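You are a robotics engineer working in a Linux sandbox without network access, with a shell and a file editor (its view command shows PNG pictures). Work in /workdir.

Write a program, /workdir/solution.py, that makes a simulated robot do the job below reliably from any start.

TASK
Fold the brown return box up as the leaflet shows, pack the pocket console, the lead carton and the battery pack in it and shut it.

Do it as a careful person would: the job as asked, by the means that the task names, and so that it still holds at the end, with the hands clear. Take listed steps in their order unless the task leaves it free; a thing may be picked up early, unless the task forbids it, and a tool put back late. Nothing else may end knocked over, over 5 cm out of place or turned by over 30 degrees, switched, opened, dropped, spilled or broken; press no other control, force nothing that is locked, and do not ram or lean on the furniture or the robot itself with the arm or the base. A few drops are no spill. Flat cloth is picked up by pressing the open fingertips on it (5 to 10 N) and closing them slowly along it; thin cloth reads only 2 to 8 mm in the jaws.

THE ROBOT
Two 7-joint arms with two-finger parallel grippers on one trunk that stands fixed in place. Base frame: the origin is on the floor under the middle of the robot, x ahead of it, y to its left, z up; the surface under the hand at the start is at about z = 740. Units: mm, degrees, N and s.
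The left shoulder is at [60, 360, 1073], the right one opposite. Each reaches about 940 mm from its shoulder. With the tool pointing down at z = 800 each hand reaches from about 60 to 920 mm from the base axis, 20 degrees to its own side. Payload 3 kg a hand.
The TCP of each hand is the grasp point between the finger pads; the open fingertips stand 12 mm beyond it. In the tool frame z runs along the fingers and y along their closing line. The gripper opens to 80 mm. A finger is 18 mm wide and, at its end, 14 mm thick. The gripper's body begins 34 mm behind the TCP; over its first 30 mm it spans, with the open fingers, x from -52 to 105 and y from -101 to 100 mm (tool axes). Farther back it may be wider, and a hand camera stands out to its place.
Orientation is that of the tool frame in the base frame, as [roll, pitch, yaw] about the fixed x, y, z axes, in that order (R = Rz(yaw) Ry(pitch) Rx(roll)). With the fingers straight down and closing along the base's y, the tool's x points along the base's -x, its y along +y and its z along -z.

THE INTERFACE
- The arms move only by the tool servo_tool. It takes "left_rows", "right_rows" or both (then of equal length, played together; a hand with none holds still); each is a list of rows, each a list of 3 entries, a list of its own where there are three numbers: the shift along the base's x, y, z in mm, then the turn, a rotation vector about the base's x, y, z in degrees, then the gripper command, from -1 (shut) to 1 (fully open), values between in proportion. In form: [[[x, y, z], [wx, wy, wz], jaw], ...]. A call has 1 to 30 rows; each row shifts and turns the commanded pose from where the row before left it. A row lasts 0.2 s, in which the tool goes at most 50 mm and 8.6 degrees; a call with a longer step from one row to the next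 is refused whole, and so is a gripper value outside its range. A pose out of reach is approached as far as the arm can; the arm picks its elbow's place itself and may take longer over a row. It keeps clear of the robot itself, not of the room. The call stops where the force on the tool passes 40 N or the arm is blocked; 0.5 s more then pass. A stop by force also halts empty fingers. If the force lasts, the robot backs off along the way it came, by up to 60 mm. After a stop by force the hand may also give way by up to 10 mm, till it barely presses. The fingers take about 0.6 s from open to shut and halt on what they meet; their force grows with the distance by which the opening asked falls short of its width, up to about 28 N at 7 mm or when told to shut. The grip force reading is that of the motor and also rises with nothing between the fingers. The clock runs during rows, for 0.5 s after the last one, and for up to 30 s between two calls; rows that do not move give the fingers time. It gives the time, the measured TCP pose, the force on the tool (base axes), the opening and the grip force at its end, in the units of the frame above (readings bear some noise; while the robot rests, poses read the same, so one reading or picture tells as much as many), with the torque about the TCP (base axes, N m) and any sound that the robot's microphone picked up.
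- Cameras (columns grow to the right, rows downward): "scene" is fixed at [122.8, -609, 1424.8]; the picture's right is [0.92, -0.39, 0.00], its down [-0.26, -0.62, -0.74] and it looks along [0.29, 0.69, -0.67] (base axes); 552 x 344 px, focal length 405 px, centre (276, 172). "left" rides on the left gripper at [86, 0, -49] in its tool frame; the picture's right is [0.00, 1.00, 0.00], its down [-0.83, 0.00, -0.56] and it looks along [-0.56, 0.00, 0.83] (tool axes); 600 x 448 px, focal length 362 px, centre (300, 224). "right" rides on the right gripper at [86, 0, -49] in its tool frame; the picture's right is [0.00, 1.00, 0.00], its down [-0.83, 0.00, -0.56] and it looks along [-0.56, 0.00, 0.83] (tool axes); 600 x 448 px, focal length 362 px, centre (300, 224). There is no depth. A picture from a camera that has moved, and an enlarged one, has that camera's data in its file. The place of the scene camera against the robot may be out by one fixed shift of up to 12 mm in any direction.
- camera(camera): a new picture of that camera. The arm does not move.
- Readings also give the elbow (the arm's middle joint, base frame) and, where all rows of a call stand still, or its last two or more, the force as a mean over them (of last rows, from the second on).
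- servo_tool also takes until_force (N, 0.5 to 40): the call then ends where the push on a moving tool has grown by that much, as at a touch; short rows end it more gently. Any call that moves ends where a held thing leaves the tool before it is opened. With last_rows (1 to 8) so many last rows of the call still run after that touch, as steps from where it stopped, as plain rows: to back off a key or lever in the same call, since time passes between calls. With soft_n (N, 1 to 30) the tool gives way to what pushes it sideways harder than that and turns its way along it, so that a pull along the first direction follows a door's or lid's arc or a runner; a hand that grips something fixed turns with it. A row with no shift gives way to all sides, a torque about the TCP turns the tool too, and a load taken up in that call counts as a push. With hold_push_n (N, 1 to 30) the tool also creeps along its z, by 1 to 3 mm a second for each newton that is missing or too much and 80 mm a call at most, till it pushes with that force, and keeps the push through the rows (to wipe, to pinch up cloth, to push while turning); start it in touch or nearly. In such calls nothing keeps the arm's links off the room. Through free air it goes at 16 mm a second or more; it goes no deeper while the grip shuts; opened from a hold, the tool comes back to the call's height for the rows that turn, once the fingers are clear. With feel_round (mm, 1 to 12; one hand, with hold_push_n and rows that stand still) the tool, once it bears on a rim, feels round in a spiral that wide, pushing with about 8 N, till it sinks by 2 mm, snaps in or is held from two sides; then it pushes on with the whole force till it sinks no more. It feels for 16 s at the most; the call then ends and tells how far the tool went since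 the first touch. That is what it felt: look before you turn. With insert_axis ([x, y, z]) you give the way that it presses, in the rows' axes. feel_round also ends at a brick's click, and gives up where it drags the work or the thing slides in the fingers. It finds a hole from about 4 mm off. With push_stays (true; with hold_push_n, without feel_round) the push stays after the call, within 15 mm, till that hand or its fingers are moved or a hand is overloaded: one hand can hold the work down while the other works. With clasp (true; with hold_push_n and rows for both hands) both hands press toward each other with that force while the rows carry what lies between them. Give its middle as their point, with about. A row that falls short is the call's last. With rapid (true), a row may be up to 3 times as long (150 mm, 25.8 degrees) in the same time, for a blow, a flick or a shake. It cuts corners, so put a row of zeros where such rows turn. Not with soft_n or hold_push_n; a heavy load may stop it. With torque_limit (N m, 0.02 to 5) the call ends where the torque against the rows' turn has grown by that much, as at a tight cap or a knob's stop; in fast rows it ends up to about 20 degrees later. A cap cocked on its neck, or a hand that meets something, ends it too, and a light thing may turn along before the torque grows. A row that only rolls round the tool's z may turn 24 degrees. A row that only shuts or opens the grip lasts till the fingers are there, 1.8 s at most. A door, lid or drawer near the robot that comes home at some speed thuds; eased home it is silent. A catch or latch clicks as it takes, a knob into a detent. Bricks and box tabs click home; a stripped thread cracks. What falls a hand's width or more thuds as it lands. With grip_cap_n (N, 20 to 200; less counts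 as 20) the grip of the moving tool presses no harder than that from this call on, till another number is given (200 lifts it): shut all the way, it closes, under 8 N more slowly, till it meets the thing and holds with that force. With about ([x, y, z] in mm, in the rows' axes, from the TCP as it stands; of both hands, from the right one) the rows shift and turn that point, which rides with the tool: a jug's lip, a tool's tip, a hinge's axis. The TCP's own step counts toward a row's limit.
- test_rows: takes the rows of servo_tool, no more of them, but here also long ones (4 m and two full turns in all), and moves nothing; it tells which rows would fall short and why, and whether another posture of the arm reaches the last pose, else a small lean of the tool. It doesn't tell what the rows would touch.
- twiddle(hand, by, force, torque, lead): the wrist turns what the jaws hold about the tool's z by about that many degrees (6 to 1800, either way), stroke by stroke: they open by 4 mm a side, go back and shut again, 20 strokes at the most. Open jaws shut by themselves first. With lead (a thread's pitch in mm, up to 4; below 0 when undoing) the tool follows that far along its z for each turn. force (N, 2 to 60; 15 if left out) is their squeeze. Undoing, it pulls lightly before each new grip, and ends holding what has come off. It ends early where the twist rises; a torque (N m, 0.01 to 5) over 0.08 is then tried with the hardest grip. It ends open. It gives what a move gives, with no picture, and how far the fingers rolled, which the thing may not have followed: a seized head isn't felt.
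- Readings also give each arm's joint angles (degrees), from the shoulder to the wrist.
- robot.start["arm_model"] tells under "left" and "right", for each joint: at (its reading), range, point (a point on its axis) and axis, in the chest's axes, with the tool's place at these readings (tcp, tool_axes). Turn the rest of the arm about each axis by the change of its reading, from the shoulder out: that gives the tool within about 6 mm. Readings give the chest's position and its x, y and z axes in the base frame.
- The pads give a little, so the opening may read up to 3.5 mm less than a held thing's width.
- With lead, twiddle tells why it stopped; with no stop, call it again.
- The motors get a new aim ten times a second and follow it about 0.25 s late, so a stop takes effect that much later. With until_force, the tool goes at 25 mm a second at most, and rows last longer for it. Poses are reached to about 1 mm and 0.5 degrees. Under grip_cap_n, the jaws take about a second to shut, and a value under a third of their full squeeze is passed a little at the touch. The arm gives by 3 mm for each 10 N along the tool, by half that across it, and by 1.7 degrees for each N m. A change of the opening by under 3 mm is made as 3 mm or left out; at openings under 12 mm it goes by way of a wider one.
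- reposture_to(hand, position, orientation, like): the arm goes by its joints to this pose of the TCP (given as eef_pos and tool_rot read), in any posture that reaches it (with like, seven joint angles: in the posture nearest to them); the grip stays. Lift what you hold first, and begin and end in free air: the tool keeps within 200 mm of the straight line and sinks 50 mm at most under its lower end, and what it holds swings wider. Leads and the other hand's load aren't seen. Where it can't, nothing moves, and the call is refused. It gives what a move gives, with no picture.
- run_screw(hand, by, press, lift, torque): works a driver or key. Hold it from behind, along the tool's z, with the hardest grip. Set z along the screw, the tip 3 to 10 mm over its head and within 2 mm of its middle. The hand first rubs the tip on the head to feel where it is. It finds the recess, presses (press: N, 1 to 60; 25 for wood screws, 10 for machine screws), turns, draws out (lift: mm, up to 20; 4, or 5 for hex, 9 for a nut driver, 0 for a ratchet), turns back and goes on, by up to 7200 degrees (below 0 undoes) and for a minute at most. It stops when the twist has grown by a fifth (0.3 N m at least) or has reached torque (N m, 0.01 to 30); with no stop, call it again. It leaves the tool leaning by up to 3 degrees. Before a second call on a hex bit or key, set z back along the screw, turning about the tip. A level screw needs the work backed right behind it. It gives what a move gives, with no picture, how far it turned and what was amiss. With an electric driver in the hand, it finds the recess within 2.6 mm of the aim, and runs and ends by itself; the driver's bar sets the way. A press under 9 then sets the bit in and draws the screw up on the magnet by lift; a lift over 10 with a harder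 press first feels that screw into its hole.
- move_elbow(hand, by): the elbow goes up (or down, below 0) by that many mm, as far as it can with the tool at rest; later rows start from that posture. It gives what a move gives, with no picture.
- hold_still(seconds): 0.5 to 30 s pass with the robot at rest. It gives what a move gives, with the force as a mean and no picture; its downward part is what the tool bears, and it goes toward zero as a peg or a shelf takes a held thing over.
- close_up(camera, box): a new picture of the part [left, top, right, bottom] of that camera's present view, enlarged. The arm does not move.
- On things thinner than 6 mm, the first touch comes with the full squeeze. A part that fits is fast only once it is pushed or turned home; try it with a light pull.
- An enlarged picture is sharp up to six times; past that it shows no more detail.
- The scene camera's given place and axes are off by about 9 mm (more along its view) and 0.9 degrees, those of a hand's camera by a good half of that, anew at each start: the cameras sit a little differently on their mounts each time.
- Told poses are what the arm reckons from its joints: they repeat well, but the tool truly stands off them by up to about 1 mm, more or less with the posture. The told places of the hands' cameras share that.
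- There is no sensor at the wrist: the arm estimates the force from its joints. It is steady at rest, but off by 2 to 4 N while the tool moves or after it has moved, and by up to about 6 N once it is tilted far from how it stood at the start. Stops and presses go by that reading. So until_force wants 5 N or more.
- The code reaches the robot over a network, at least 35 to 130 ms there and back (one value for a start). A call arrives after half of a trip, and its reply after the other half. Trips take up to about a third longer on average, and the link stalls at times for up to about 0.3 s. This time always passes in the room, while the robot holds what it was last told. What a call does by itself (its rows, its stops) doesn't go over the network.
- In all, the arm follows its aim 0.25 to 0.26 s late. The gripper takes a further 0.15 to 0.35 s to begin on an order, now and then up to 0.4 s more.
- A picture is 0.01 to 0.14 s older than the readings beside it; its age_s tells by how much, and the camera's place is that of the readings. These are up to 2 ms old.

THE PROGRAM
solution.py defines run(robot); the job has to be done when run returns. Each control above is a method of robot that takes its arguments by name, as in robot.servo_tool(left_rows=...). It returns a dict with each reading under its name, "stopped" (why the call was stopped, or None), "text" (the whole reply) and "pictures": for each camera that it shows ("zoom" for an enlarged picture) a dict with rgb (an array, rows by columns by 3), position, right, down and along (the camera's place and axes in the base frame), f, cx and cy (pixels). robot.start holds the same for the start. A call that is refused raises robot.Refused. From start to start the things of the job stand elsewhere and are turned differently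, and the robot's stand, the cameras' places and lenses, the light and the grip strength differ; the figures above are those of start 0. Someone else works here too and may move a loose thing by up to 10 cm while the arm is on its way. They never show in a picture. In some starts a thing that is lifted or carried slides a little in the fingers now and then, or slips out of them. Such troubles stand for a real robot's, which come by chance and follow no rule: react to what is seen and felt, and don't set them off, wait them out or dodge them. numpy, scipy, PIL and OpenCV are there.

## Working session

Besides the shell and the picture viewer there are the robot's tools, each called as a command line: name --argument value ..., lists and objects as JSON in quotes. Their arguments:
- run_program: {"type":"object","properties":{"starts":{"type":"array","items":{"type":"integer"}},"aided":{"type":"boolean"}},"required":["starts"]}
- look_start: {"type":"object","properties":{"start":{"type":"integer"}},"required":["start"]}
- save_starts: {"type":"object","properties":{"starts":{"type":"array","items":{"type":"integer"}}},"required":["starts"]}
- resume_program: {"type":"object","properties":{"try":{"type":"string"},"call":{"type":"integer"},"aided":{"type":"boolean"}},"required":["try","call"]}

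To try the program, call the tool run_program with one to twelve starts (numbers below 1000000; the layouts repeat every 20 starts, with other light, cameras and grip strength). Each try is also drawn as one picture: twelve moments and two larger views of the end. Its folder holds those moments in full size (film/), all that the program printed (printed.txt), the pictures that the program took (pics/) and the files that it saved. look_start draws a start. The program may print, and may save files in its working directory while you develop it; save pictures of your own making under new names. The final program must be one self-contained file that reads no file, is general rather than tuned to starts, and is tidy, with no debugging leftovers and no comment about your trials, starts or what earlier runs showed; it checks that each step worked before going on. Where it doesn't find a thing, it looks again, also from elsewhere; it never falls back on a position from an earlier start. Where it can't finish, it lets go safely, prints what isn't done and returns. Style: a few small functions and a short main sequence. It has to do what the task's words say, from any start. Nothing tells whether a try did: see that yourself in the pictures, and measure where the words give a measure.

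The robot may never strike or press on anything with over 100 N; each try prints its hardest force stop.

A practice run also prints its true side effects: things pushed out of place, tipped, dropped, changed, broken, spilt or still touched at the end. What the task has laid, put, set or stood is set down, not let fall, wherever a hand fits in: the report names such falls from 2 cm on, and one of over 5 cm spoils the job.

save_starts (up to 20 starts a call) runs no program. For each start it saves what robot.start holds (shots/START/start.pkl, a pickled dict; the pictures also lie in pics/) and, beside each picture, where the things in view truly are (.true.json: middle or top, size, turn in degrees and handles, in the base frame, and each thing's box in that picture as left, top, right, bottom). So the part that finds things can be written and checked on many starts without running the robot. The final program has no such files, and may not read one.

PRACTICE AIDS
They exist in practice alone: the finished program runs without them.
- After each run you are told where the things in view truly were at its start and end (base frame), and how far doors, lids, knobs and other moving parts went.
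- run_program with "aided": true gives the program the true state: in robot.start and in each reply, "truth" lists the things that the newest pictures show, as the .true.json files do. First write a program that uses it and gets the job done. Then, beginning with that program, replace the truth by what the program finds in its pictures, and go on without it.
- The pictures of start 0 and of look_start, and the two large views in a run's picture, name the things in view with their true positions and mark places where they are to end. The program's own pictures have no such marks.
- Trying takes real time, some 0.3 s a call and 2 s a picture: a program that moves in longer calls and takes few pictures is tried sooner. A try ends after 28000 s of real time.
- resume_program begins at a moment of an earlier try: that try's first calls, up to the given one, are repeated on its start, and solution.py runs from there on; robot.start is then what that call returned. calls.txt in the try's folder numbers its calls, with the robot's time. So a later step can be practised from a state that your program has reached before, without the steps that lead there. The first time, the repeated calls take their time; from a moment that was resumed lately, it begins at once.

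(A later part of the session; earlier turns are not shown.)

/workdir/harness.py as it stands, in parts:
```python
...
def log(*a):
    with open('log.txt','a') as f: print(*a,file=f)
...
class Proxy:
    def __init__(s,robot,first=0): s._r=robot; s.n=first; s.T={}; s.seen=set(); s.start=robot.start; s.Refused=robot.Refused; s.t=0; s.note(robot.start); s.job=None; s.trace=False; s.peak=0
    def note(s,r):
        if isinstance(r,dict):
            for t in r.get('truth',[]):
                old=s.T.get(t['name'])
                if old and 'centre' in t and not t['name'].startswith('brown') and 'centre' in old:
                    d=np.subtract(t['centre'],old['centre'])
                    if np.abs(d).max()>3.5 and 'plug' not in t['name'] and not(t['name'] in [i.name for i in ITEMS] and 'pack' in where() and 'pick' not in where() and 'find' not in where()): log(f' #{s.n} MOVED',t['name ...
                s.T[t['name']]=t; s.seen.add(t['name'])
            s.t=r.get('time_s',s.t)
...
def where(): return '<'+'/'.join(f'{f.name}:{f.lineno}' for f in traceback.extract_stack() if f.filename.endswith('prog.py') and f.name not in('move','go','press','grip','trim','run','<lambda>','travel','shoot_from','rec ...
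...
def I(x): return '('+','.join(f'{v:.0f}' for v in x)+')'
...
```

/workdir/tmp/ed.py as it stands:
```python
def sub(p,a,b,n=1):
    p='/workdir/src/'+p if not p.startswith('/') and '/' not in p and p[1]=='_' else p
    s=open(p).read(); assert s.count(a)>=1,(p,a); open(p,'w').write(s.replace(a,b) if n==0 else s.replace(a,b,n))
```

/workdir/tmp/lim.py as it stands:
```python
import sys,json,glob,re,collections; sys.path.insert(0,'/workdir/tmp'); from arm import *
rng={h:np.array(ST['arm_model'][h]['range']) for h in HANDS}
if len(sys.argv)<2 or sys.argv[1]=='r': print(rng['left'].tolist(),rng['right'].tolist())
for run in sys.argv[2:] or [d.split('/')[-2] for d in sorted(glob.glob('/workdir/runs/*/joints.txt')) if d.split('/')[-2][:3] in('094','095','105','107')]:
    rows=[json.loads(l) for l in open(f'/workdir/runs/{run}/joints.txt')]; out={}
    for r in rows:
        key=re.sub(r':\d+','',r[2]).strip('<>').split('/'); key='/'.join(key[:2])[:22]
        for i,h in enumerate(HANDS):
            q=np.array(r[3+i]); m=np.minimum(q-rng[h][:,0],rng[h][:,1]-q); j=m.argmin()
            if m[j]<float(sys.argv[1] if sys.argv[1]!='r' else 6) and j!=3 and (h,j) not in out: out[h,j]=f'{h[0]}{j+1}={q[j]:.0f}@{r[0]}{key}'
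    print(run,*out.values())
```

run_program --starts '[23,24,28,32,20,42,27,59]' --aided true

```text
start 23: the program ran to its end; ended at 951 s after 475 calls; force stops 0; side effects: none; picture: runs/112_start23/film.png
truly, at the start (base frame, mm): brown return box middle [619.0, 244.0, 741.0], turned 4.0 degrees; pocket console middle [619.0, -87.0, 757.0], turned -141.0 degrees; brown return box inside top [619.0, 246.0, 743.0], turned 4.0 degrees; lead carton middle [671.0, -160.0, 758.0], turned -148.0 degrees; battery pack middle [721.0, -229.0, 756.0], turned -138.0 degrees; brown return box left back ear middle [491.0, 338.0, 741.0], turned to 0.0 degrees (shut 90.0, open 0.0); brown return box left side middle [497.0, 236.0, 741.0], turned to 0.0 degrees (shut 90.0, open 0.0); brown return box back wall middle [613.0, 346.0, 741.0], turned to -0.0 degrees (shut 90.0, open 0.0); brown return box left lid wing middle [495.0, 439.0, 741.0], turned to 0.0 degrees (shut 90.0, open 0.0); brown return box lid middle [607.0, 443.0, 741.0], turned to 0.0 degrees (shut 90.0, open 0.0); brown return box left front ear middle [504.0, 134.0, 741.0], turned to -0.0 degrees (shut 90.0, open 0.0); brown return box front wall middle [626.0, 142.0, 741.0], turned to -0.0 degrees (shut 90.0, open 0.0); order board middle [665.0, -151.0, 744.0], turned -144.0 degrees; brown return box wall top middle [628.0, 113.0, 741.0], turned to -0.0 degrees (shut 90.0, open 0.0); brown return box right back ear middle [735.0, 354.0, 741.0], turned to 0.0 degrees (shut 90.0, open 0.0); brown return box right side middle [741.0, 252.0, 741.0], turned to 0.0 degrees (shut 90.0, open 0.0)
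truly, at the end (base frame, mm): brown return box middle [566.0, 76.0, 741.0], turned 6.0 degrees; brown return box wall top middle [574.0, 3.0, 793.0], turned to 89.2 degrees (shut 90.0, open 0.0); brown return box lid middle [566.0, 82.0, 791.0], turned to 92.5 degrees (shut 90.0, open 0.0); brown return box front wall middle [574.0, 0.0, 767.0], turned to 89.4 degrees (shut 90.0, open 0.0); order board middle [666.0, -152.0, 744.0], turned -144.0 degrees; brown return box inner wall middle [573.0, 7.0, 768.0], turned to 90.0 degrees (shut 90.0, open 0.0); brown return box lid flap middle [573.0, 11.0, 768.0], turned to 87.5 degrees (shut 90.0, open 0.0); brown return box back wall middle [558.0, 153.0, 767.0], turned to 88.7 degrees (shut 90.0, open 0.0); brown return box left lid wing middle [475.0, 70.0, 772.0], turned to 92.7 degrees (shut 90.0, open 0.0); brown return box right lid wing middle [657.0, 89.0, 772.0], turned to 89.8 degrees (shut 90.0, open 0.0); brown return box left side middle [470.0, 66.0, 767.0], turned to 89.4 degrees (shut 90.0, open 0.0); brown return box right side middle [662.0, 86.0, 767.0], turned to 89.4 degrees (shut 90.0, open 0.0); yellow cloth middle [949.0, -213.0, 766.0], its own corners [[950.0, -231.0, 741.0], [941.0, -108.0, 741.0], [927.0, -293.0, 755.0], [970.0, -327.0, 741.0]], 20% lying open
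truly, parts that move: brown return box left back ear turns from 90 (shut) to 0 (open) degrees: 0 at the start, -27.8 to 145.3 on the way, 89.5 at the end; brown return box left side turns from 90 (shut) to 0 (open) degrees: 0 at the start, 0 to 148.1 on the way, 89.4 at the end; brown return box back wall turns from 90 (shut) to 0 (open) degrees: -0 at the start, -1.9 to 90.5 on the way, 88.7 at the end; brown return box left lid wing turns from 90 (shut) to 0 (open) degrees: 0 at the start, -0.3 to 157.4 on the way, 92.7 at the end; brown return box lid turns from 90 (shut) to 0 (open) degrees: 0 at the start, -0.3 to 92.5 on the way, 92.5 at the end; brown return box left front ear turns from 90 (shut) to 0 (open) degrees: -0 at the start, -27.8 to 145 on the way, 89.6 at the end; brown return box front wall turns from 90 (shut) to 0 (open) degrees: -0 at the start, -0.2 to 90.6 on the way, 89.4 at the end; brown return box wall top turns from 90 (shut) to 0 (open) degrees: -0 at the start, -0.1 to 90.5 on the way, 89.2 at the end

start 24: the program ran to its end; ended at 940 s after 462 calls; force stops 0; side effects: none; picture: runs/112_start24/film.png
truly, at the start (base frame, mm): brown return box middle [469.0, 257.0, 741.0], turned -19.0 degrees; pocket console middle [434.0, -201.0, 757.0], turned -15.0 degrees; brown return box inside top [469.0, 259.0, 743.0], turned -19.0 degrees; lead carton middle [462.0, -116.0, 758.0], turned -22.0 degrees; battery pack middle [489.0, -35.0, 756.0], turned -12.0 degrees; brown return box back wall middle [502.0, 354.0, 741.0], turned to -0.0 degrees (shut 90.0, open 0.0); order board middle [459.0, -125.0, 744.0], turned -18.0 degrees; brown return box right back ear middle [617.0, 313.0, 741.0], turned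 to 0.0 degrees (shut 90.0, open 0.0); brown return box right side middle [584.0, 217.0, 741.0], turned to 0.0 degrees (shut 90.0, open 0.0); brown return box lid middle [534.0, 445.0, 741.0], turned to 0.0 degrees (shut 90.0, open 0.0); yellow cloth middle [749.0, -213.0, 766.0], its own corners [[750.0, -231.0, 741.0], [741.0, -108.0, 741.0], [727.0, -293.0, 755.0], [770.0, -327.0, 741.0]], 20% lying open; brown return box left back ear middle [387.0, 393.0, 741.0], turned to 0.0 degrees (shut 90.0, open 0.0); brown return box left side middle [353.0, 297.0, 741.0], turned to 0.0 degrees (shut 90.0, open 0.0); brown return box front wall middle [435.0, 160.0, 741.0], turned to -0.0 degrees (shut 90.0, open 0.0); brown return box right lid wing middle [640.0, 412.0, 741.0], turned to 0.0 degrees (shut 90.0, open 0.0); brown return box right front ear middle [550.0, 120.0, 741.0], turned to -0.0 degrees (shut 90.0, open 0.0)
truly, at the end (base frame, mm): brown return box middle [440.0, 167.0, 741.0], turned 4.0 degrees; brown return box inside top [440.0, 169.0, 743.0], turned 4.0 degrees; brown return box wall top middle [445.0, 94.0, 792.0], turned to 94.7 degrees (shut 90.0, open 0.0); brown return box lid middle [439.0, 174.0, 791.0], turned to 93.7 degrees (shut 90.0, open 0.0); order board middle [459.0, -125.0, 744.0], turned -18.0 degrees; brown return box front wall middle [446.0, 91.0, 767.0], turned to 89.5 degrees (shut 90.0, open 0.0); brown return box inner wall middle [445.0, 98.0, 767.0], turned to 84.4 degrees (shut 90.0, open 0.0); brown return box lid flap middle [445.0, 102.0, 768.0], turned to 86.0 degrees (shut 90.0, open 0.0); brown return box back wall middle [434.0, 245.0, 767.0], turned to 87.6 degrees (shut 90.0, open 0.0); brown return box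 left lid wing middle [348.0, 165.0, 771.0], turned to 91.5 degrees (shut 90.0, open 0.0); brown return box left side middle [343.0, 160.0, 767.0], turned to 89.8 degrees (shut 90.0, open 0.0); brown return box right side middle [536.0, 175.0, 767.0], turned to 89.8 degrees (shut 90.0, open 0.0); yellow cloth middle [749.0, -213.0, 766.0], its own corners [[750.0, -231.0, 741.0], [741.0, -108.0, 741.0], [727.0, -293.0, 755.0], [770.0, -327.0, 741.0]], 20% lying open; box leaflet middle [789.0, 293.0, 873.0], turned -87.0 degrees
truly, parts that move: brown return box back wall turns from 90 (shut) to 0 (open) degrees: -0 at the start, -2.1 to 90.5 on the way, 87.6 at the end; brown return box right back ear turns from 90 (shut) to 0 (open) degrees: 0 at the start, -55.5 to 145.4 on the way, 89.5 at the end; brown return box right side turns from 90 (shut) to 0 (open) degrees: 0 at the start, 0 to 154.3 on the way, 89.8 at the end; brown return box lid turns from 90 (shut) to 0 (open) degrees: 0 at the start, -0.1 to 93.7 on the way, 93.7 at the end; brown return box left back ear turns from 90 (shut) to 0 (open) degrees: 0 at the start, -27.4 to 144.4 on the way, 89.5 at the end; brown return box left side turns from 90 (shut) to 0 (open) degrees: 0 at the start, 0 to 147.6 on the way, 89.8 at the end; brown return box front wall turns from 90 (shut) to 0 (open) degrees: -0 at the start, -0.7 to 90.6 on the way, 89.5 at the end; brown return box right lid wing turns from 90 (shut) to 0 (open) degrees: 0 at the start, 0 to 157.8 on the way, 89.8 at the end

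start 28: the program ran to its end; ended at 936 s after 467 calls; force stops 0; side effects: none; picture: runs/112_start28/film.png
truly, at the start (base frame, mm): brown return box middle [416.0, 185.0, 741.0], turned 17.0 degrees; pocket console middle [580.0, -197.0, 757.0], turned 12.0 degrees; brown return box inside top [415.0, 186.0, 743.0], turned 17.0 degrees; lead carton middle [565.0, -109.0, 758.0], turned 5.0 degrees; battery pack middle [551.0, -25.0, 756.0], turned 15.0 degrees; order board middle [567.0, -119.0, 744.0], turned 9.0 degrees; yellow cloth middle [749.0, -213.0, 766.0], its own corners [[750.0, -231.0, 741.0], [741.0, -108.0, 741.0], [727.0, -293.0, 755.0], [770.0, -327.0, 741.0]], 20% lying open; red power lead middle [577.0, -424.0, 743.0]; red power plug middle [690.0, -400.0, 746.0], turned -90.0 degrees; brown return box right side middle [533.0, 220.0, 741.0], turned to 0.0 degrees (shut 90.0, open 0.0); brown return box right back ear middle [503.0, 318.0, 741.0], turned to 0.0 degrees (shut 90.0, open 0.0); red power plug middle [690.0, -448.0, 746.0], turned -90.0 degrees; brown return box right front ear middle [562.0, 122.0, 741.0], turned to -0.0 degrees (shut 90.0, open 0.0); box leaflet middle [840.0, 252.0, 873.0], turned -76.0 degrees; brown return box inner wall middle [462.0, 32.0, 741.0], turned to -0.0 degrees (shut 90.0, open 0.0); brown return box back wall middle [386.0, 283.0, 741.0], turned to -0.0 degrees (shut 90.0, open 0.0)
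truly, at the end (base frame, mm): brown return box middle [443.0, 169.0, 741.0], turned 5.0 degrees; brown return box wall top middle [450.0, 96.0, 792.0], turned to 90.8 degrees (shut 90.0, open 0.0); brown return box lid middle [443.0, 176.0, 792.0], turned to 93.1 degrees (shut 90.0, open 0.0); brown return box front wall middle [450.0, 92.0, 767.0], turned to 89.4 degrees (shut 90.0, open 0.0); brown return box inner wall middle [450.0, 99.0, 767.0], turned to 88.4 degrees (shut 90.0, open 0.0); brown return box lid flap middle [449.0, 104.0, 770.0], turned to 86.6 degrees (shut 90.0, open 0.0); brown return box back wall middle [437.0, 246.0, 767.0], turned to 87.6 degrees (shut 90.0, open 0.0); order board middle [567.0, -119.0, 744.0], turned 9.0 degrees; brown return box left lid wing middle [352.0, 165.0, 772.0], turned to 90.8 degrees (shut 90.0, open 0.0); brown return box right lid wing middle [535.0, 181.0, 772.0], turned to 89.8 degrees (shut 90.0, open 0.0); brown return box left side middle [347.0, 160.0, 767.0], turned to 89.3 degrees (shut 90.0, open 0.0); brown return box right side middle [540.0, 177.0, 767.0], turned to 89.4 degrees (shut 90.0, open 0.0); yellow cloth middle [749.0, -213.0, 766.0], its own corners [[750.0, -231.0, 741.0], [741.0, -108.0, 741.0], [727.0, -293.0, 755.0], [770.0, -327.0, 741.0]], 20% lying open; box leaflet middle [840.0, 252.0, 873.0], turned -76.0 degrees
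truly, parts that move: brown return box right side turns from 90 (shut) to 0 (open) degrees: 0 at the start, 0 to 154.3 on the way, 89.4 at the end; brown return box right back ear turns from 90 (shut) to 0 (open) degrees: 0 at the start, -55.6 to 145.3 on the way, 89.5 at the end; brown return box right front ear turns from 90 (shut) to 0 (open) degrees: -0 at the start, -57.2 to 144.6 on the way, 89.6 at the end; brown return box inner wall turns from 90 (shut) to 0 (open) degrees: -0 at the start, -0 to 109.2 on the way, 88.4 at the end; brown return box back wall turns from 90 (shut) to 0 (open) degrees: -0 at the start, -1.3 to 90.5 on the way, 87.6 at the end; brown return box front wall turns from 90 (shut) to 0 (open) degrees: -0 at the start, -0.7 to 90.6 on the way, 89.4 at the end; brown return box wall top turns from 90 (shut) to 0 (open) degrees: -0 at the start, -0.1 to 93 on the way, 90.8 at the end; brown return box left side turns from 90 (shut) to 0 (open) degrees: 0 at the start, 0 to 146.9 on the way, 89.3 at the end

start 32: the program ran to its end; ended at 926 s after 462 calls; force stops 0; side effects: none; picture: runs/112_start32/film.png
truly, at the start (base frame, mm): brown return box middle [489.0, 133.0, 741.0], turned 21.0 degrees; pocket console middle [513.0, -263.0, 757.0], turned 64.0 degrees; brown return box inside top [489.0, 135.0, 743.0], turned 21.0 degrees; lead carton middle [435.0, -219.0, 758.0], turned 57.0 degrees; battery pack middle [361.0, -177.0, 756.0], turned 67.0 degrees; yellow cloth middle [749.0, -313.0, 766.0], its own corners [[750.0, -331.0, 741.0], [741.0, -208.0, 741.0], [727.0, -393.0, 755.0], [770.0, -427.0, 741.0]], 20% lying open; order board middle [444.0, -224.0, 744.0], turned 61.0 degrees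; brown return box right side middle [603.0, 177.0, 741.0], turned to 0.0 degrees (shut 90.0, open 0.0); brown return box right back ear middle [567.0, 272.0, 741.0], turned to 0.0 degrees (shut 90.0, open 0.0); red power plug middle [690.0, -500.0, 746.0], turned -90.0 degrees; box leaflet middle [798.0, 67.0, 873.0], turned -110.0 degrees; brown return box back wall middle [453.0, 229.0, 741.0], turned to -0.0 degrees (shut 90.0, open 0.0); brown return box right front ear middle [640.0, 81.0, 741.0], turned to -0.0 degrees (shut 90.0, open 0.0); red power lead middle [577.0, -524.0, 743.0]; brown return box right lid wing middle [521.0, 362.0, 741.0], turned to 0.0 degrees (shut 90.0, open 0.0); red power plug middle [690.0, -548.0, 746.0], turned -90.0 degrees
truly, at the end (base frame, mm): brown return box middle [459.0, 154.0, 741.0], turned 5.0 degrees; brown return box wall top middle [465.0, 81.0, 793.0], turned to 89.5 degrees (shut 90.0, open 0.0); brown return box lid middle [459.0, 161.0, 791.0], turned to 93.2 degrees (shut 90.0, open 0.0); brown return box front wall middle [465.0, 77.0, 767.0], turned to 89.4 degrees (shut 90.0, open 0.0); brown return box inner wall middle [465.0, 84.0, 767.0], turned to 89.7 degrees (shut 90.0, open 0.0); brown return box lid flap middle [464.0, 89.0, 769.0], turned to 86.5 degrees (shut 90.0, open 0.0); brown return box back wall middle [453.0, 231.0, 767.0], turned to 87.6 degrees (shut 90.0, open 0.0); brown return box left lid wing middle [367.0, 151.0, 772.0], turned to 90.8 degrees (shut 90.0, open 0.0); brown return box right lid wing middle [550.0, 165.0, 772.0], turned to 90.2 degrees (shut 90.0, open 0.0); brown return box left side middle [363.0, 146.0, 767.0], turned to 89.4 degrees (shut 90.0, open 0.0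); brown return box right side middle [556.0, 162.0, 767.0], turned to 89.4 degrees (shut 90.0, open 0.0); order board middle [444.0, -224.0, 744.0], turned 61.0 degrees; box leaflet middle [798.0, 67.0, 873.0], turned -110.0 degrees
truly, parts that move: brown return box right side turns from 90 (shut) to 0 (open) degrees: 0 at the start, 0 to 153.2 on the way, 89.4 at the end; brown return box right back ear turns from 90 (shut) to 0 (open) degrees: 0 at the start, -53.5 to 145.2 on the way, 89.5 at the end; brown return box back wall turns from 90 (shut) to 0 (open) degrees: -0 at the start, -1.9 to 90.5 on the way, 87.6 at the end; brown return box right front ear turns from 90 (shut) to 0 (open) degrees: -0 at the start, -53.5 to 144.7 on the way, 89.6 at the end; brown return box right lid wing turns from 90 (shut) to 0 (open) degrees: 0 at the start, 0 to 156.8 on the way, 90.2 at the end; brown return box left back ear turns from 90 (shut) to 0 (open) degrees: 0 at the start, -27.7 to 144.6 on the way, 89.4 at the end; brown return box lid turns from 90 (shut) to 0 (open) degrees: 0 at the start, -0.1 to 93.2 on the way, 93.2 at the end; brown return box left side turns from 90 (shut) to 0 (open) degrees: 0 at the start, 0 to 147.6 on the way, 89.4 at the end

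start 20: the program ran to its end; ended at 1000 s after 499 calls; force stops 0; side effects: none; picture: runs/112_start20/film.png
truly, at the start (base frame, mm): brown return box middle [416.0, 124.0, 741.0], turned -13.0 degrees; pocket console middle [365.0, -288.0, 757.0], turned -9.0 degrees; brown return box inside top [417.0, 126.0, 743.0], turned -13.0 degrees; lead carton middle [384.0, -200.0, 758.0], turned -16.0 degrees; battery pack middle [403.0, -117.0, 756.0], turned -6.0 degrees; box leaflet middle [769.0, 80.0, 873.0], turned -90.0 degrees; brown return box right back ear middle [558.0, 196.0, 741.0], turned to 0.0 degrees (shut 90.0, open 0.0); brown return box right side middle [536.0, 97.0, 741.0], turned to 0.0 degrees (shut 90.0, open 0.0); yellow cloth middle [749.0, -363.0, 766.0], its own corners [[750.0, -381.0, 741.0], [741.0, -258.0, 741.0], [727.0, -443.0, 755.0], [770.0, -477.0, 741.0]], 20% lying open; brown return box right lid wing middle [570.0, 297.0, 741.0], turned to 0.0 degrees (shut 90.0, open 0.0); brown return box right front ear middle [513.0, -3.0, 741.0], turned to -0.0 degrees (shut 90.0, open 0.0); order board middle [382.0, -209.0, 744.0], turned -12.0 degrees; red power lead middle [577.0, -574.0, 743.0]; brown return box back wall middle [439.0, 224.0, 741.0], turned to -0.0 degrees (shut 90.0, open 0.0); red power plug middle [690.0, -550.0, 746.0], turned -90.0 degrees; brown return box lid middle [460.0, 318.0, 741.0], turned to 0.0 degrees (shut 90.0, open 0.0)
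truly, at the end (base frame, mm): brown return box middle [441.0, 161.0, 741.0], turned 5.0 degrees; brown return box inside top [441.0, 162.0, 743.0], turned 5.0 degrees; brown return box wall top middle [448.0, 88.0, 792.0], turned to 94.9 degrees (shut 90.0, open 0.0); brown return box lid middle [440.0, 168.0, 790.0], turned to 94.2 degrees (shut 90.0, open 0.0); brown return box front wall middle [448.0, 84.0, 767.0], turned to 89.5 degrees (shut 90.0, open 0.0); brown return box inner wall middle [448.0, 91.0, 767.0], turned to 84.3 degrees (shut 90.0, open 0.0); brown return box lid flap middle [447.0, 96.0, 767.0], turned to 85.5 degrees (shut 90.0, open 0.0); brown return box back wall middle [434.0, 238.0, 767.0], turned to 87.6 degrees (shut 90.0, open 0.0); brown return box left lid wing middle [350.0, 157.0, 771.0], turned to 91.9 degrees (shut 90.0, open 0.0); brown return box right lid wing middle [532.0, 174.0, 771.0], turned to 90.0 degrees (shut 90.0, open 0.0); brown return box left side middle [345.0, 152.0, 767.0], turned to 89.8 degrees (shut 90.0, open 0.0); brown return box right side middle [537.0, 170.0, 767.0], turned to 89.8 degrees (shut 90.0, open 0.0); order board middle [382.0, -209.0, 744.0], turned -12.0 degrees; box leaflet middle [774.0, 79.0, 873.0], turned -91.0 degrees
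truly, parts that move: brown return box right back ear turns from 90 (shut) to 0 (open) degrees: 0 at the start, -54.8 to 145.4 on the way, 89.5 at the end; brown return box right side turns from 90 (shut) to 0 (open) degrees: 0 at the start, 0 to 154.2 on the way, 89.8 at the end; brown return box right lid wing turns from 90 (shut) to 0 (open) degrees: 0 at the start, 0 to 158.7 on the way, 90 at the end; brown return box right front ear turns from 90 (shut) to 0 (open) degrees: -0 at the start, -57.1 to 144.5 on the way, 89.6 at the end; brown return box back wall turns from 90 (shut) to 0 (open) degrees: -0 at the start, -3.1 to 90.5 on the way, 87.6 at the end; brown return box lid turns from 90 (shut) to 0 (open) degrees: 0 at the start, -0.2 to 94.2 on the way, 94.2 at the end; brown return box left back ear turns from 90 (shut) to 0 (open) degrees: 0 at the start, -25.6 to 145.5 on the way, 89.5 at the end; brown return box left side turns from 90 (shut) to 0 (open) degrees: 0 at the start, 0 to 147 on the way, 89.8 at the end

start 42: the program ran to its end; ended at 1011 s after 501 calls; force stops 0; side effects: none; picture: runs/112_start42/film.png
truly, at the start (base frame, mm): brown return box middle [587.0, 222.0, 741.0], turned 57.0 degrees; pocket console middle [600.0, -65.0, 757.0], turned 177.0 degrees; brown return box inside top [586.0, 223.0, 743.0], turned 57.0 degrees; lead carton middle [591.0, -154.0, 758.0], turned 170.0 degrees; battery pack middle [582.0, -239.0, 756.0], turned 180.0 degrees; order board middle [592.0, -145.0, 744.0], turned 174.0 degrees; brown return box right side middle [654.0, 324.0, 741.0], turned to -0.0 degrees (shut 90.0, open 0.0); brown return box back wall middle [502.0, 278.0, 741.0], turned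 to -0.0 degrees (shut 90.0, open 0.0); brown return box front wall middle [673.0, 166.0, 741.0], turned to -0.0 degrees (shut 90.0, open 0.0); brown return box wall top middle [697.0, 150.0, 741.0], turned to -0.0 degrees (shut 90.0, open 0.0); brown return box right back ear middle [569.0, 380.0, 741.0], turned to 0.0 degrees (shut 90.0, open 0.0); brown return box left side middle [520.0, 120.0, 741.0], turned to 0.0 degrees (shut 90.0, open 0.0); brown return box right front ear middle [740.0, 268.0, 741.0], turned to -0.0 degrees (shut 90.0, open 0.0); brown return box inner wall middle [721.0, 135.0, 741.0], turned to 0.0 degrees (shut 90.0, open 0.0); brown return box left back ear middle [435.0, 176.0, 741.0], turned to 0.0 degrees (shut 90.0, open 0.0); brown return box left front ear middle [606.0, 64.0, 741.0], turned to -0.0 degrees (shut 90.0, open 0.0)
truly, at the end (base frame, mm): brown return box middle [478.0, 143.0, 741.0], turned 5.0 degrees; brown return box wall top middle [485.0, 70.0, 793.0], turned to 87.7 degrees (shut 90.0, open 0.0); brown return box lid middle [477.0, 150.0, 791.0], turned to 93.4 degrees (shut 90.0, open 0.0); brown return box front wall middle [485.0, 67.0, 767.0], turned to 89.4 degrees (shut 90.0, open 0.0); brown return box inner wall middle [484.0, 74.0, 768.0], turned to 91.5 degrees (shut 90.0, open 0.0); brown return box lid flap middle [484.0, 78.0, 769.0], turned to 86.4 degrees (shut 90.0, open 0.0); order board middle [592.0, -145.0, 744.0], turned 174.0 degrees; brown return box back wall middle [471.0, 221.0, 767.0], turned to 87.6 degrees (shut 90.0, open 0.0); brown return box left lid wing middle [386.0, 139.0, 772.0], turned to 91.1 degrees (shut 90.0, open 0.0); brown return box right lid wing middle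 [569.0, 156.0, 772.0], turned to 90.0 degrees (shut 90.0, open 0.0); brown return box left side middle [382.0, 134.0, 767.0], turned to 89.4 degrees (shut 90.0, open 0.0); brown return box right side middle [574.0, 152.0, 767.0], turned to 89.4 degrees (shut 90.0, open 0.0); yellow cloth middle [849.0, -213.0, 766.0], its own corners [[850.0, -231.0, 741.0], [841.0, -108.0, 741.0], [827.0, -293.0, 755.0], [870.0, -327.0, 741.0]], 20% lying open
truly, parts that move: brown return box right side turns from 90 (shut) to 0 (open) degrees: -0 at the start, -0 to 154.2 on the way, 89.4 at the end; brown return box back wall turns from 90 (shut) to 0 (open) degrees: -0 at the start, -1.9 to 90.5 on the way, 87.6 at the end; brown return box front wall turns from 90 (shut) to 0 (open) degrees: -0 at the start, -0.4 to 90.6 on the way, 89.4 at the end; brown return box wall top turns from 90 (shut) to 0 (open) degrees: -0 at the start, -0.1 to 89.1 on the way, 87.7 at the end; brown return box right back ear turns from 90 (shut) to 0 (open) degrees: 0 at the start, -55.4 to 145.1 on the way, 89.5 at the end; brown return box left side turns from 90 (shut) to 0 (open) degrees: 0 at the start, 0 to 146.9 on the way, 89.4 at the end; brown return box right front ear turns from 90 (shut) to 0 (open) degrees: -0 at the start, -57 to 144.7 on the way, 89.6 at the end; brown return box inner wall turns from 90 (shut) to 0 (open) degrees: 0 at the start, 0 to 113.9 on the way, 91.5 at the end

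start 27: the program ran to its end; ended at 924 s after 454 calls; force stops 0; side effects: none; picture: runs/112_start27/film.png
truly, at the start (base frame, mm): brown return box middle [567.0, 226.0, 741.0], turned 12.0 degrees; pocket console middle [650.0, -214.0, 757.0], turned 83.0 degrees; brown return box inside top [566.0, 228.0, 743.0], turned 12.0 degrees; lead carton middle [561.0, -198.0, 758.0], turned 76.0 degrees; battery pack middle [477.0, -184.0, 756.0], turned 86.0 degrees; order board middle [571.0, -200.0, 744.0], turned 80.0 degrees; brown return box left side middle [447.0, 202.0, 741.0], turned to 0.0 degrees (shut 90.0, open 0.0); brown return box back wall middle [546.0, 326.0, 741.0], turned to -0.0 degrees (shut 90.0, open 0.0); brown return box left back ear middle [427.0, 301.0, 741.0], turned to 0.0 degrees (shut 90.0, open 0.0); brown return box front wall middle [587.0, 126.0, 741.0], turned to -0.0 degrees (shut 90.0, open 0.0); brown return box left front ear middle [468.0, 101.0, 741.0], turned to -0.0 degrees (shut 90.0, open 0.0); brown return box wall top middle [593.0, 97.0, 741.0], turned to -0.0 degrees (shut 90.0, open 0.0); brown return box right side middle [686.0, 250.0, 741.0], turned to 0.0 degrees (shut 90.0, open 0.0); brown return box inner wall middle [599.0, 70.0, 741.0], turned to -0.0 degrees (shut 90.0, open 0.0); brown return box lid middle [527.0, 421.0, 741.0], turned to 0.0 degrees (shut 90.0, open 0.0); brown return box right back ear middle [666.0, 350.0, 741.0], turned to 0.0 degrees (shut 90.0, open 0.0)
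truly, at the end (base frame, mm): brown return box middle [530.0, 94.0, 741.0], turned 5.0 degrees; brown return box wall top middle [536.0, 20.0, 792.0], turned to 94.9 degrees (shut 90.0, open 0.0); brown return box lid middle [529.0, 101.0, 791.0], turned to 93.5 degrees (shut 90.0, open 0.0); order board middle [571.0, -200.0, 744.0], turned 80.0 degrees; brown return box front wall middle [537.0, 17.0, 767.0], turned to 89.5 degrees (shut 90.0, open 0.0); brown return box inner wall middle [536.0, 24.0, 767.0], turned to 84.3 degrees (shut 90.0, open 0.0); brown return box lid flap middle [536.0, 29.0, 769.0], turned to 86.2 degrees (shut 90.0, open 0.0); brown return box back wall middle [522.0, 171.0, 767.0], turned to 87.6 degrees (shut 90.0, open 0.0); brown return box left lid wing middle [438.0, 90.0, 772.0], turned to 91.0 degrees (shut 90.0, open 0.0); brown return box right lid wing middle [621.0, 106.0, 772.0], turned to 89.9 degrees (shut 90.0, open 0.0); brown return box left side middle [433.0, 85.0, 767.0], turned to 89.8 degrees (shut 90.0, open 0.0); brown return box right side middle [626.0, 103.0, 767.0], turned to 89.8 degrees (shut 90.0, open 0.0); yellow cloth middle [899.0, -264.0, 766.0], its own corners [[900.0, -282.0, 741.0], [891.0, -158.0, 741.0], [877.0, -343.0, 755.0], [920.0, -377.0, 741.0]], 20% lying open
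truly, parts that move: brown return box left side turns from 90 (shut) to 0 (open) degrees: 0 at the start, 0 to 146.7 on the way, 89.8 at the end; brown return box back wall turns from 90 (shut) to 0 (open) degrees: -0 at the start, -1.4 to 90.5 on the way, 87.6 at the end; brown return box left back ear turns from 90 (shut) to 0 (open) degrees: 0 at the start, -24.7 to 144.7 on the way, 89.5 at the end; brown return box front wall turns from 90 (shut) to 0 (open) degrees: -0 at the start, -0.4 to 90.5 on the way, 89.5 at the end; brown return box left front ear turns from 90 (shut) to 0 (open) degrees: -0 at the start, -24.4 to 145.3 on the way, 89.6 at the end; brown return box wall top turns from 90 (shut) to 0 (open) degrees: -0 at the start, -0.1 to 94.9 on the way, 94.9 at the end; brown return box right side turns from 90 (shut) to 0 (open) degrees: 0 at the start, 0 to 153.8 on the way, 89.8 at the end; brown return box inner wall turns from 90 (shut) to 0 (open) degrees: -0 at the start, -0 to 109.2 on the way, 84.3 at the end

start 59: the program ran to its end; ended at 919 s after 442 calls; force stops 0; side effects: none; picture: runs/112_start59/film.png
truly, at the start (base frame, mm): brown return box middle [512.0, 194.0, 741.0], turned -27.0 degrees; pocket console middle [424.0, -169.0, 757.0], turned -64.0 degrees; brown return box inside top [513.0, 196.0, 743.0], turned -27.0 degrees; lead carton middle [507.0, -133.0, 758.0], turned -71.0 degrees; battery pack middle [585.0, -99.0, 756.0], turned -61.0 degrees; brown return box left back ear middle [449.0, 340.0, 741.0], turned to 0.0 degrees (shut 90.0, open 0.0); brown return box back wall middle [558.0, 286.0, 741.0], turned to -0.0 degrees (shut 90.0, open 0.0); brown return box left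 side middle [403.0, 249.0, 741.0], turned to 0.0 degrees (shut 90.0, open 0.0); brown return box left lid wing middle [503.0, 425.0, 741.0], turned to 0.0 degrees (shut 90.0, open 0.0); brown return box lid middle [601.0, 373.0, 741.0], turned to 0.0 degrees (shut 90.0, open 0.0); brown return box right back ear middle [667.0, 231.0, 741.0], turned to 0.0 degrees (shut 90.0, open 0.0); yellow cloth middle [799.0, -263.0, 766.0], its own corners [[800.0, -281.0, 741.0], [791.0, -158.0, 741.0], [777.0, -343.0, 755.0], [820.0, -377.0, 741.0]], 20% lying open; brown return box left front ear middle [357.0, 157.0, 741.0], turned to -0.0 degrees (shut 90.0, open 0.0); brown return box front wall middle [467.0, 103.0, 741.0], turned to -0.0 degrees (shut 90.0, open 0.0); order board middle [497.0, -137.0, 744.0], turned -67.0 degrees; brown return box right side middle [622.0, 140.0, 741.0], turned to 0.0 degrees (shut 90.0, open 0.0)
truly, at the end (base frame, mm): brown return box middle [491.0, 132.0, 741.0], turned 5.0 degrees; brown return box wall top middle [498.0, 59.0, 792.0], turned to 92.3 degrees (shut 90.0, open 0.0); order board middle [497.0, -137.0, 744.0], turned -67.0 degrees; brown return box lid middle [490.0, 139.0, 791.0], turned to 93.7 degrees (shut 90.0, open 0.0); brown return box front wall middle [498.0, 55.0, 767.0], turned to 89.4 degrees (shut 90.0, open 0.0); brown return box inner wall middle [497.0, 63.0, 767.0], turned to 86.9 degrees (shut 90.0, open 0.0); brown return box lid flap middle [497.0, 67.0, 768.0], turned to 86.0 degrees (shut 90.0, open 0.0); brown return box back wall middle [484.0, 209.0, 767.0], turned to 87.6 degrees (shut 90.0, open 0.0); brown return box left lid wing middle [399.0, 128.0, 771.0], turned to 89.5 degrees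 (shut 90.0, open 0.0); brown return box left side middle [395.0, 123.0, 767.0], turned to 89.5 degrees (shut 90.0, open 0.0); brown return box right side middle [587.0, 141.0, 767.0], turned to 89.5 degrees (shut 90.0, open 0.0); yellow cloth middle [799.0, -263.0, 766.0], its own corners [[800.0, -281.0, 741.0], [791.0, -158.0, 741.0], [777.0, -343.0, 755.0], [820.0, -377.0, 741.0]], 20% lying open; box leaflet middle [885.0, 104.0, 873.0], turned -92.0 degrees
truly, parts that move: brown return box left back ear turns from 90 (shut) to 0 (open) degrees: 0 at the start, -26.2 to 145.6 on the way, 89.4 at the end; brown return box back wall turns from 90 (shut) to 0 (open) degrees: -0 at the start, -1 to 90.5 on the way, 87.6 at the end; brown return box left side turns from 90 (shut) to 0 (open) degrees: 0 at the start, 0 to 147.2 on the way, 89.5 at the end; brown return box left lid wing turns from 90 (shut) to 0 (open) degrees: 0 at the start, 0 to 153 on the way, 89.5 at the end; brown return box lid turns from 90 (shut) to 0 (open) degrees: 0 at the start, 0 to 93.7 on the way, 93.7 at the end; brown return box right back ear turns from 90 (shut) to 0 (open) degrees: 0 at the start, -55.6 to 145.3 on the way, 89.4 at the end; brown return box left front ear turns from 90 (shut) to 0 (open) degrees: -0 at the start, -25.9 to 145.4 on the way, 89.6 at the end; brown return box front wall turns from 90 (shut) to 0 (open) degrees: -0 at the start, -0.2 to 90.6 on the way, 89.4 at the end
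```

```bash
cd /workdir && ./ll 8; python3 tmp/lim.py 5 $(ls runs | tail -8)
```

```text
#### 112_start20
|=0 @0|#21 (417,123,-13) 
=1 @21|#31 (461,288,-13) 
=2 @31|#51 ns=30|#74 ns=19 fs=34|#93 fs=91|#110 ns=87
=3 @110|#131 |#151 
=4 @151|#168 top=30(14)|#213 F32 ns=90 front=90 top=93(88) inner=86(92)
=5 @213|#222 (433,164,3) 
=6 @222|#253 flap=54
=7 @253|#276 |#303 fw=33|#324 fw=93|#342 nw=93 fw=90
=8 @342|#366 fs=89 top=90 inner=89 lid=20 flap=33
=9 @366|#371 back=30|#390 | #393 MOVED d carton (-19,-57,0)| #395 MOVED d carton (-7,-22,0)|#415 | #425 r:left-tool <pack:1074/<genexpr>:1074/set_down:1044>|PRINT Looking again: a move was stopped: stopped in row 4 (right hand): the held thing left the |#433 | #443 r:left-tool <pack:1074/<genexpr>:1074/set_down:1044>|PRINT Looking again: a move was stopped: stopped in row 4 (right hand): the held thing left the |#451 |#469 
=10 @469|#499 top=95(88) inner=84(92) back=88 lid=94(109) flap=86
=11 @499|
#### 112_start23
|=0 @0|#20 (619,243,4) 
=1 @20|#28 (580,218,-6) |#37 |#45 
=2 @45|#65 ns=32|#90 ns=19 fs=34|#109 fs=91|#127 ns=87
=3 @127|#147 |#165 
=4 @165|#183 ns=85 top=31(18) inner=4(16)| #199 r:left-tool <>|#239 ns=89 front=89 top=90 inner=89
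=5 @239|#250 (560,79,3) 
=6 @250|#279 flap=56
=7 @279|#302 nw=31|#325 fw=34|#346 fw=94|#363 nw=93 fw=90
=8 @363|#385 back=31 lid=17 flap=34
=9 @385|#389 |#407 |#425 |#443 
=10 @443|#475 back=89 lid=92(112) flap=88
=11 @475|
#### 112_start24
|=0 @0|#20 (468,257,-19) 
=1 @20|#29 |#37 
=2 @37|#58 ns=31|#81 ns=17 fs=34|#99 fs=91|#117 ns=87
=3 @117|#139 |#158 
=4 @158|#175 ns=85 top=31(20)|#221 F33 ns=90 front=90 top=93(88) inner=86(92)
=5 @221|#231 (434,171,4) 
=6 @231|#259 flap=55
=7 @259|#279 |#305 fw=34(29)|#326 fw=93|#344 nw=92 fw=90
=8 @344|#370 fs=89 back=33 lid=13 flap=36
=9 @370|#375 |#394 |#412 |#432 
=10 @432|#462 back=88 lid=94(108) flap=86
=11 @462|
#### 112_start27
|=0 @0|#21 (568,226,12) 
=1 @21|#29 (553,222,0) |#37 (543,224,-4) |#46 
=2 @46|#68 ns=31|#89 ns=21 fs=34|#106 fs=91|#124 ns=87
=3 @124|#143 |#163 
=4 @163|#178 top=30(19)|#221 F33 ns=90 front=89 top=92(88) inner=87(92)
=5 @221|#231 (523,100,3) 
=6 @231|#261 flap=55
=7 @261|#284 |#309 fw=34(30)|#329 fw=93|#345 nw=92 fw=90
=8 @345|#369 back=31 lid=14 flap=35
=9 @369|#374 |#391 |#407 |#424 
=10 @424|#454 top=95(88) inner=84(92) back=88 lid=94(109) flap=86
=11 @454|
#### 112_start28
|=0 @0|#22 (415,184,17) 
=1 @22|#31 (477,226,2) |#41 |#50 
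=2 @50|#71 ns=31|#93 ns=18 fs=34|#110 fs=91|#127 ns=87
=3 @127|#146 |#165 
=4 @165|#181 top=31(20) inner=3(13)|#223 F32 ns=90 front=90 top=93(88) inner=86(92)
=5 @223|#232 (434,172,3) 
=6 @232|#263 flap=55
=7 @263|#285 |#311 fw=32(26)|#332 fw=94|#350 nw=92 fw=90
=8 @350|#374 fs=89 top=89 inner=90 back=31 lid=21 flap=33
=9 @374|#380 |#400 |#418 |#438 
=10 @438|#467 top=91 inner=88(92) back=88 lid=93(106) flap=87
=11 @467|
#### 112_start32
|=0 @0|#22 (489,133,21) 
=1 @22|#31 (496,212,-4) |#39 |#47 
=2 @47|#69 ns=31|#92 ns=18 fs=34|#111 fs=90|#129 ns=87
=3 @129|#148 |#167 
=4 @167|#184 top=32(15)| #199 r:left-tool <>|#229 F32 ns=90 front=89 top=93(88) inner=86(92)
=5 @229|#239 (451,159,3) 
=6 @239|#268 flap=56
=7 @268|#289 |#313 fw=33(29)|#333 fw=92|#350 nw=91 fw=90
=8 @350|#376 top=89 inner=90 lid=20 flap=34
=9 @376|#381 back=32|#399 |#415 |#433 
=10 @433|#462 back=88 lid=93(108) flap=86
=11 @462|
#### 112_start42
|=0 @0|#22 (588,221,57) 
=1 @22|#30 (575,217,13) |#39 (558,220,2) |#47 (543,223,-4) 
=2 @47|#69 ns=31|#93 ns=19 fs=33|#111 fs=91|#128 ns=87
=3 @128|#149 |#170 
=4 @170|#188 ns=85 top=31(18)|#254 ns=89 fs=89 front=89 top=89 inner=90
=5 @254|#265 (470,146,3) 
=6 @265|#296 flap=56
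=7 @296|#318 |#346 fw=34|#368 fw=94|#386 nw=92 fw=90
=8 @386|#409 back=32 lid=17 flap=35
=9 @409|#413 |#432 |#450 |#469 
=10 @469|#501 back=88 lid=93(90) flap=86
=11 @501|
#### 112_start59
|=0 @0|#21 (511,194,-26) 
=1 @21|#30 (507,204,-11) 
=2 @30|#50 ns=27|#71 ns=15 fs=35|#89 fs=91|#106 ns=87
=3 @106|#125 |#144 
=4 @144|#161 top=31(24)|#205 ns=89 front=89 top=91 inner=88
=5 @205|#215 (483,136,3) 
=6 @215|#245 flap=55
=7 @245|#268 |#292 fw=33|#312 fw=94|#329 nw=90 fw=90
=8 @329|#352 back=35 lid=10 flap=36
=9 @352|#357 |#375 |#393 |#411 
=10 @411|#442 back=88 lid=94(90) flap=86
=11 @442|
112_start20 r7=116@224fold_flap/pin
112_start23
112_start24 r7=116@233fold_flap/pin
112_start27
112_start28 r7=118@234fold_flap/pin
112_start32 r7=116@241fold_flap/pin
112_start42 r7=116@267fold_flap/pin
112_start59 r7=116@217fold_flap/pin
```

```bash
cd /workdir && python3 - <<'E'
import sys; sys.path.insert(0,'tmp')
from ed import sub
sub('harness.py','''                s.T[t['name']]=t; s.seen.add(t['name'])''','''                if t['name'] in('box leaflet','order board','yellow cloth') and 'centre' in t:
                    ref=s.ref.setdefault(t['name'],t['centre']); d=np.subtract(t['centre'],ref)
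                    if np.abs(d).max()>1.9: log(f' #{s.n} NUDGED',t['name'][-7:],I(d),where()); s.ref[t['name']]=t['centre']
                s.T[t['name']]=t; s.seen.add(t['name'])''')
sub('harness.py','s.T={}; s.seen=set();','s.T={}; s.ref={}; s.seen=set();')
E
cp prog.py tmp/good_112.py; python3 -c "import harness"
```

```text
(no output)
```

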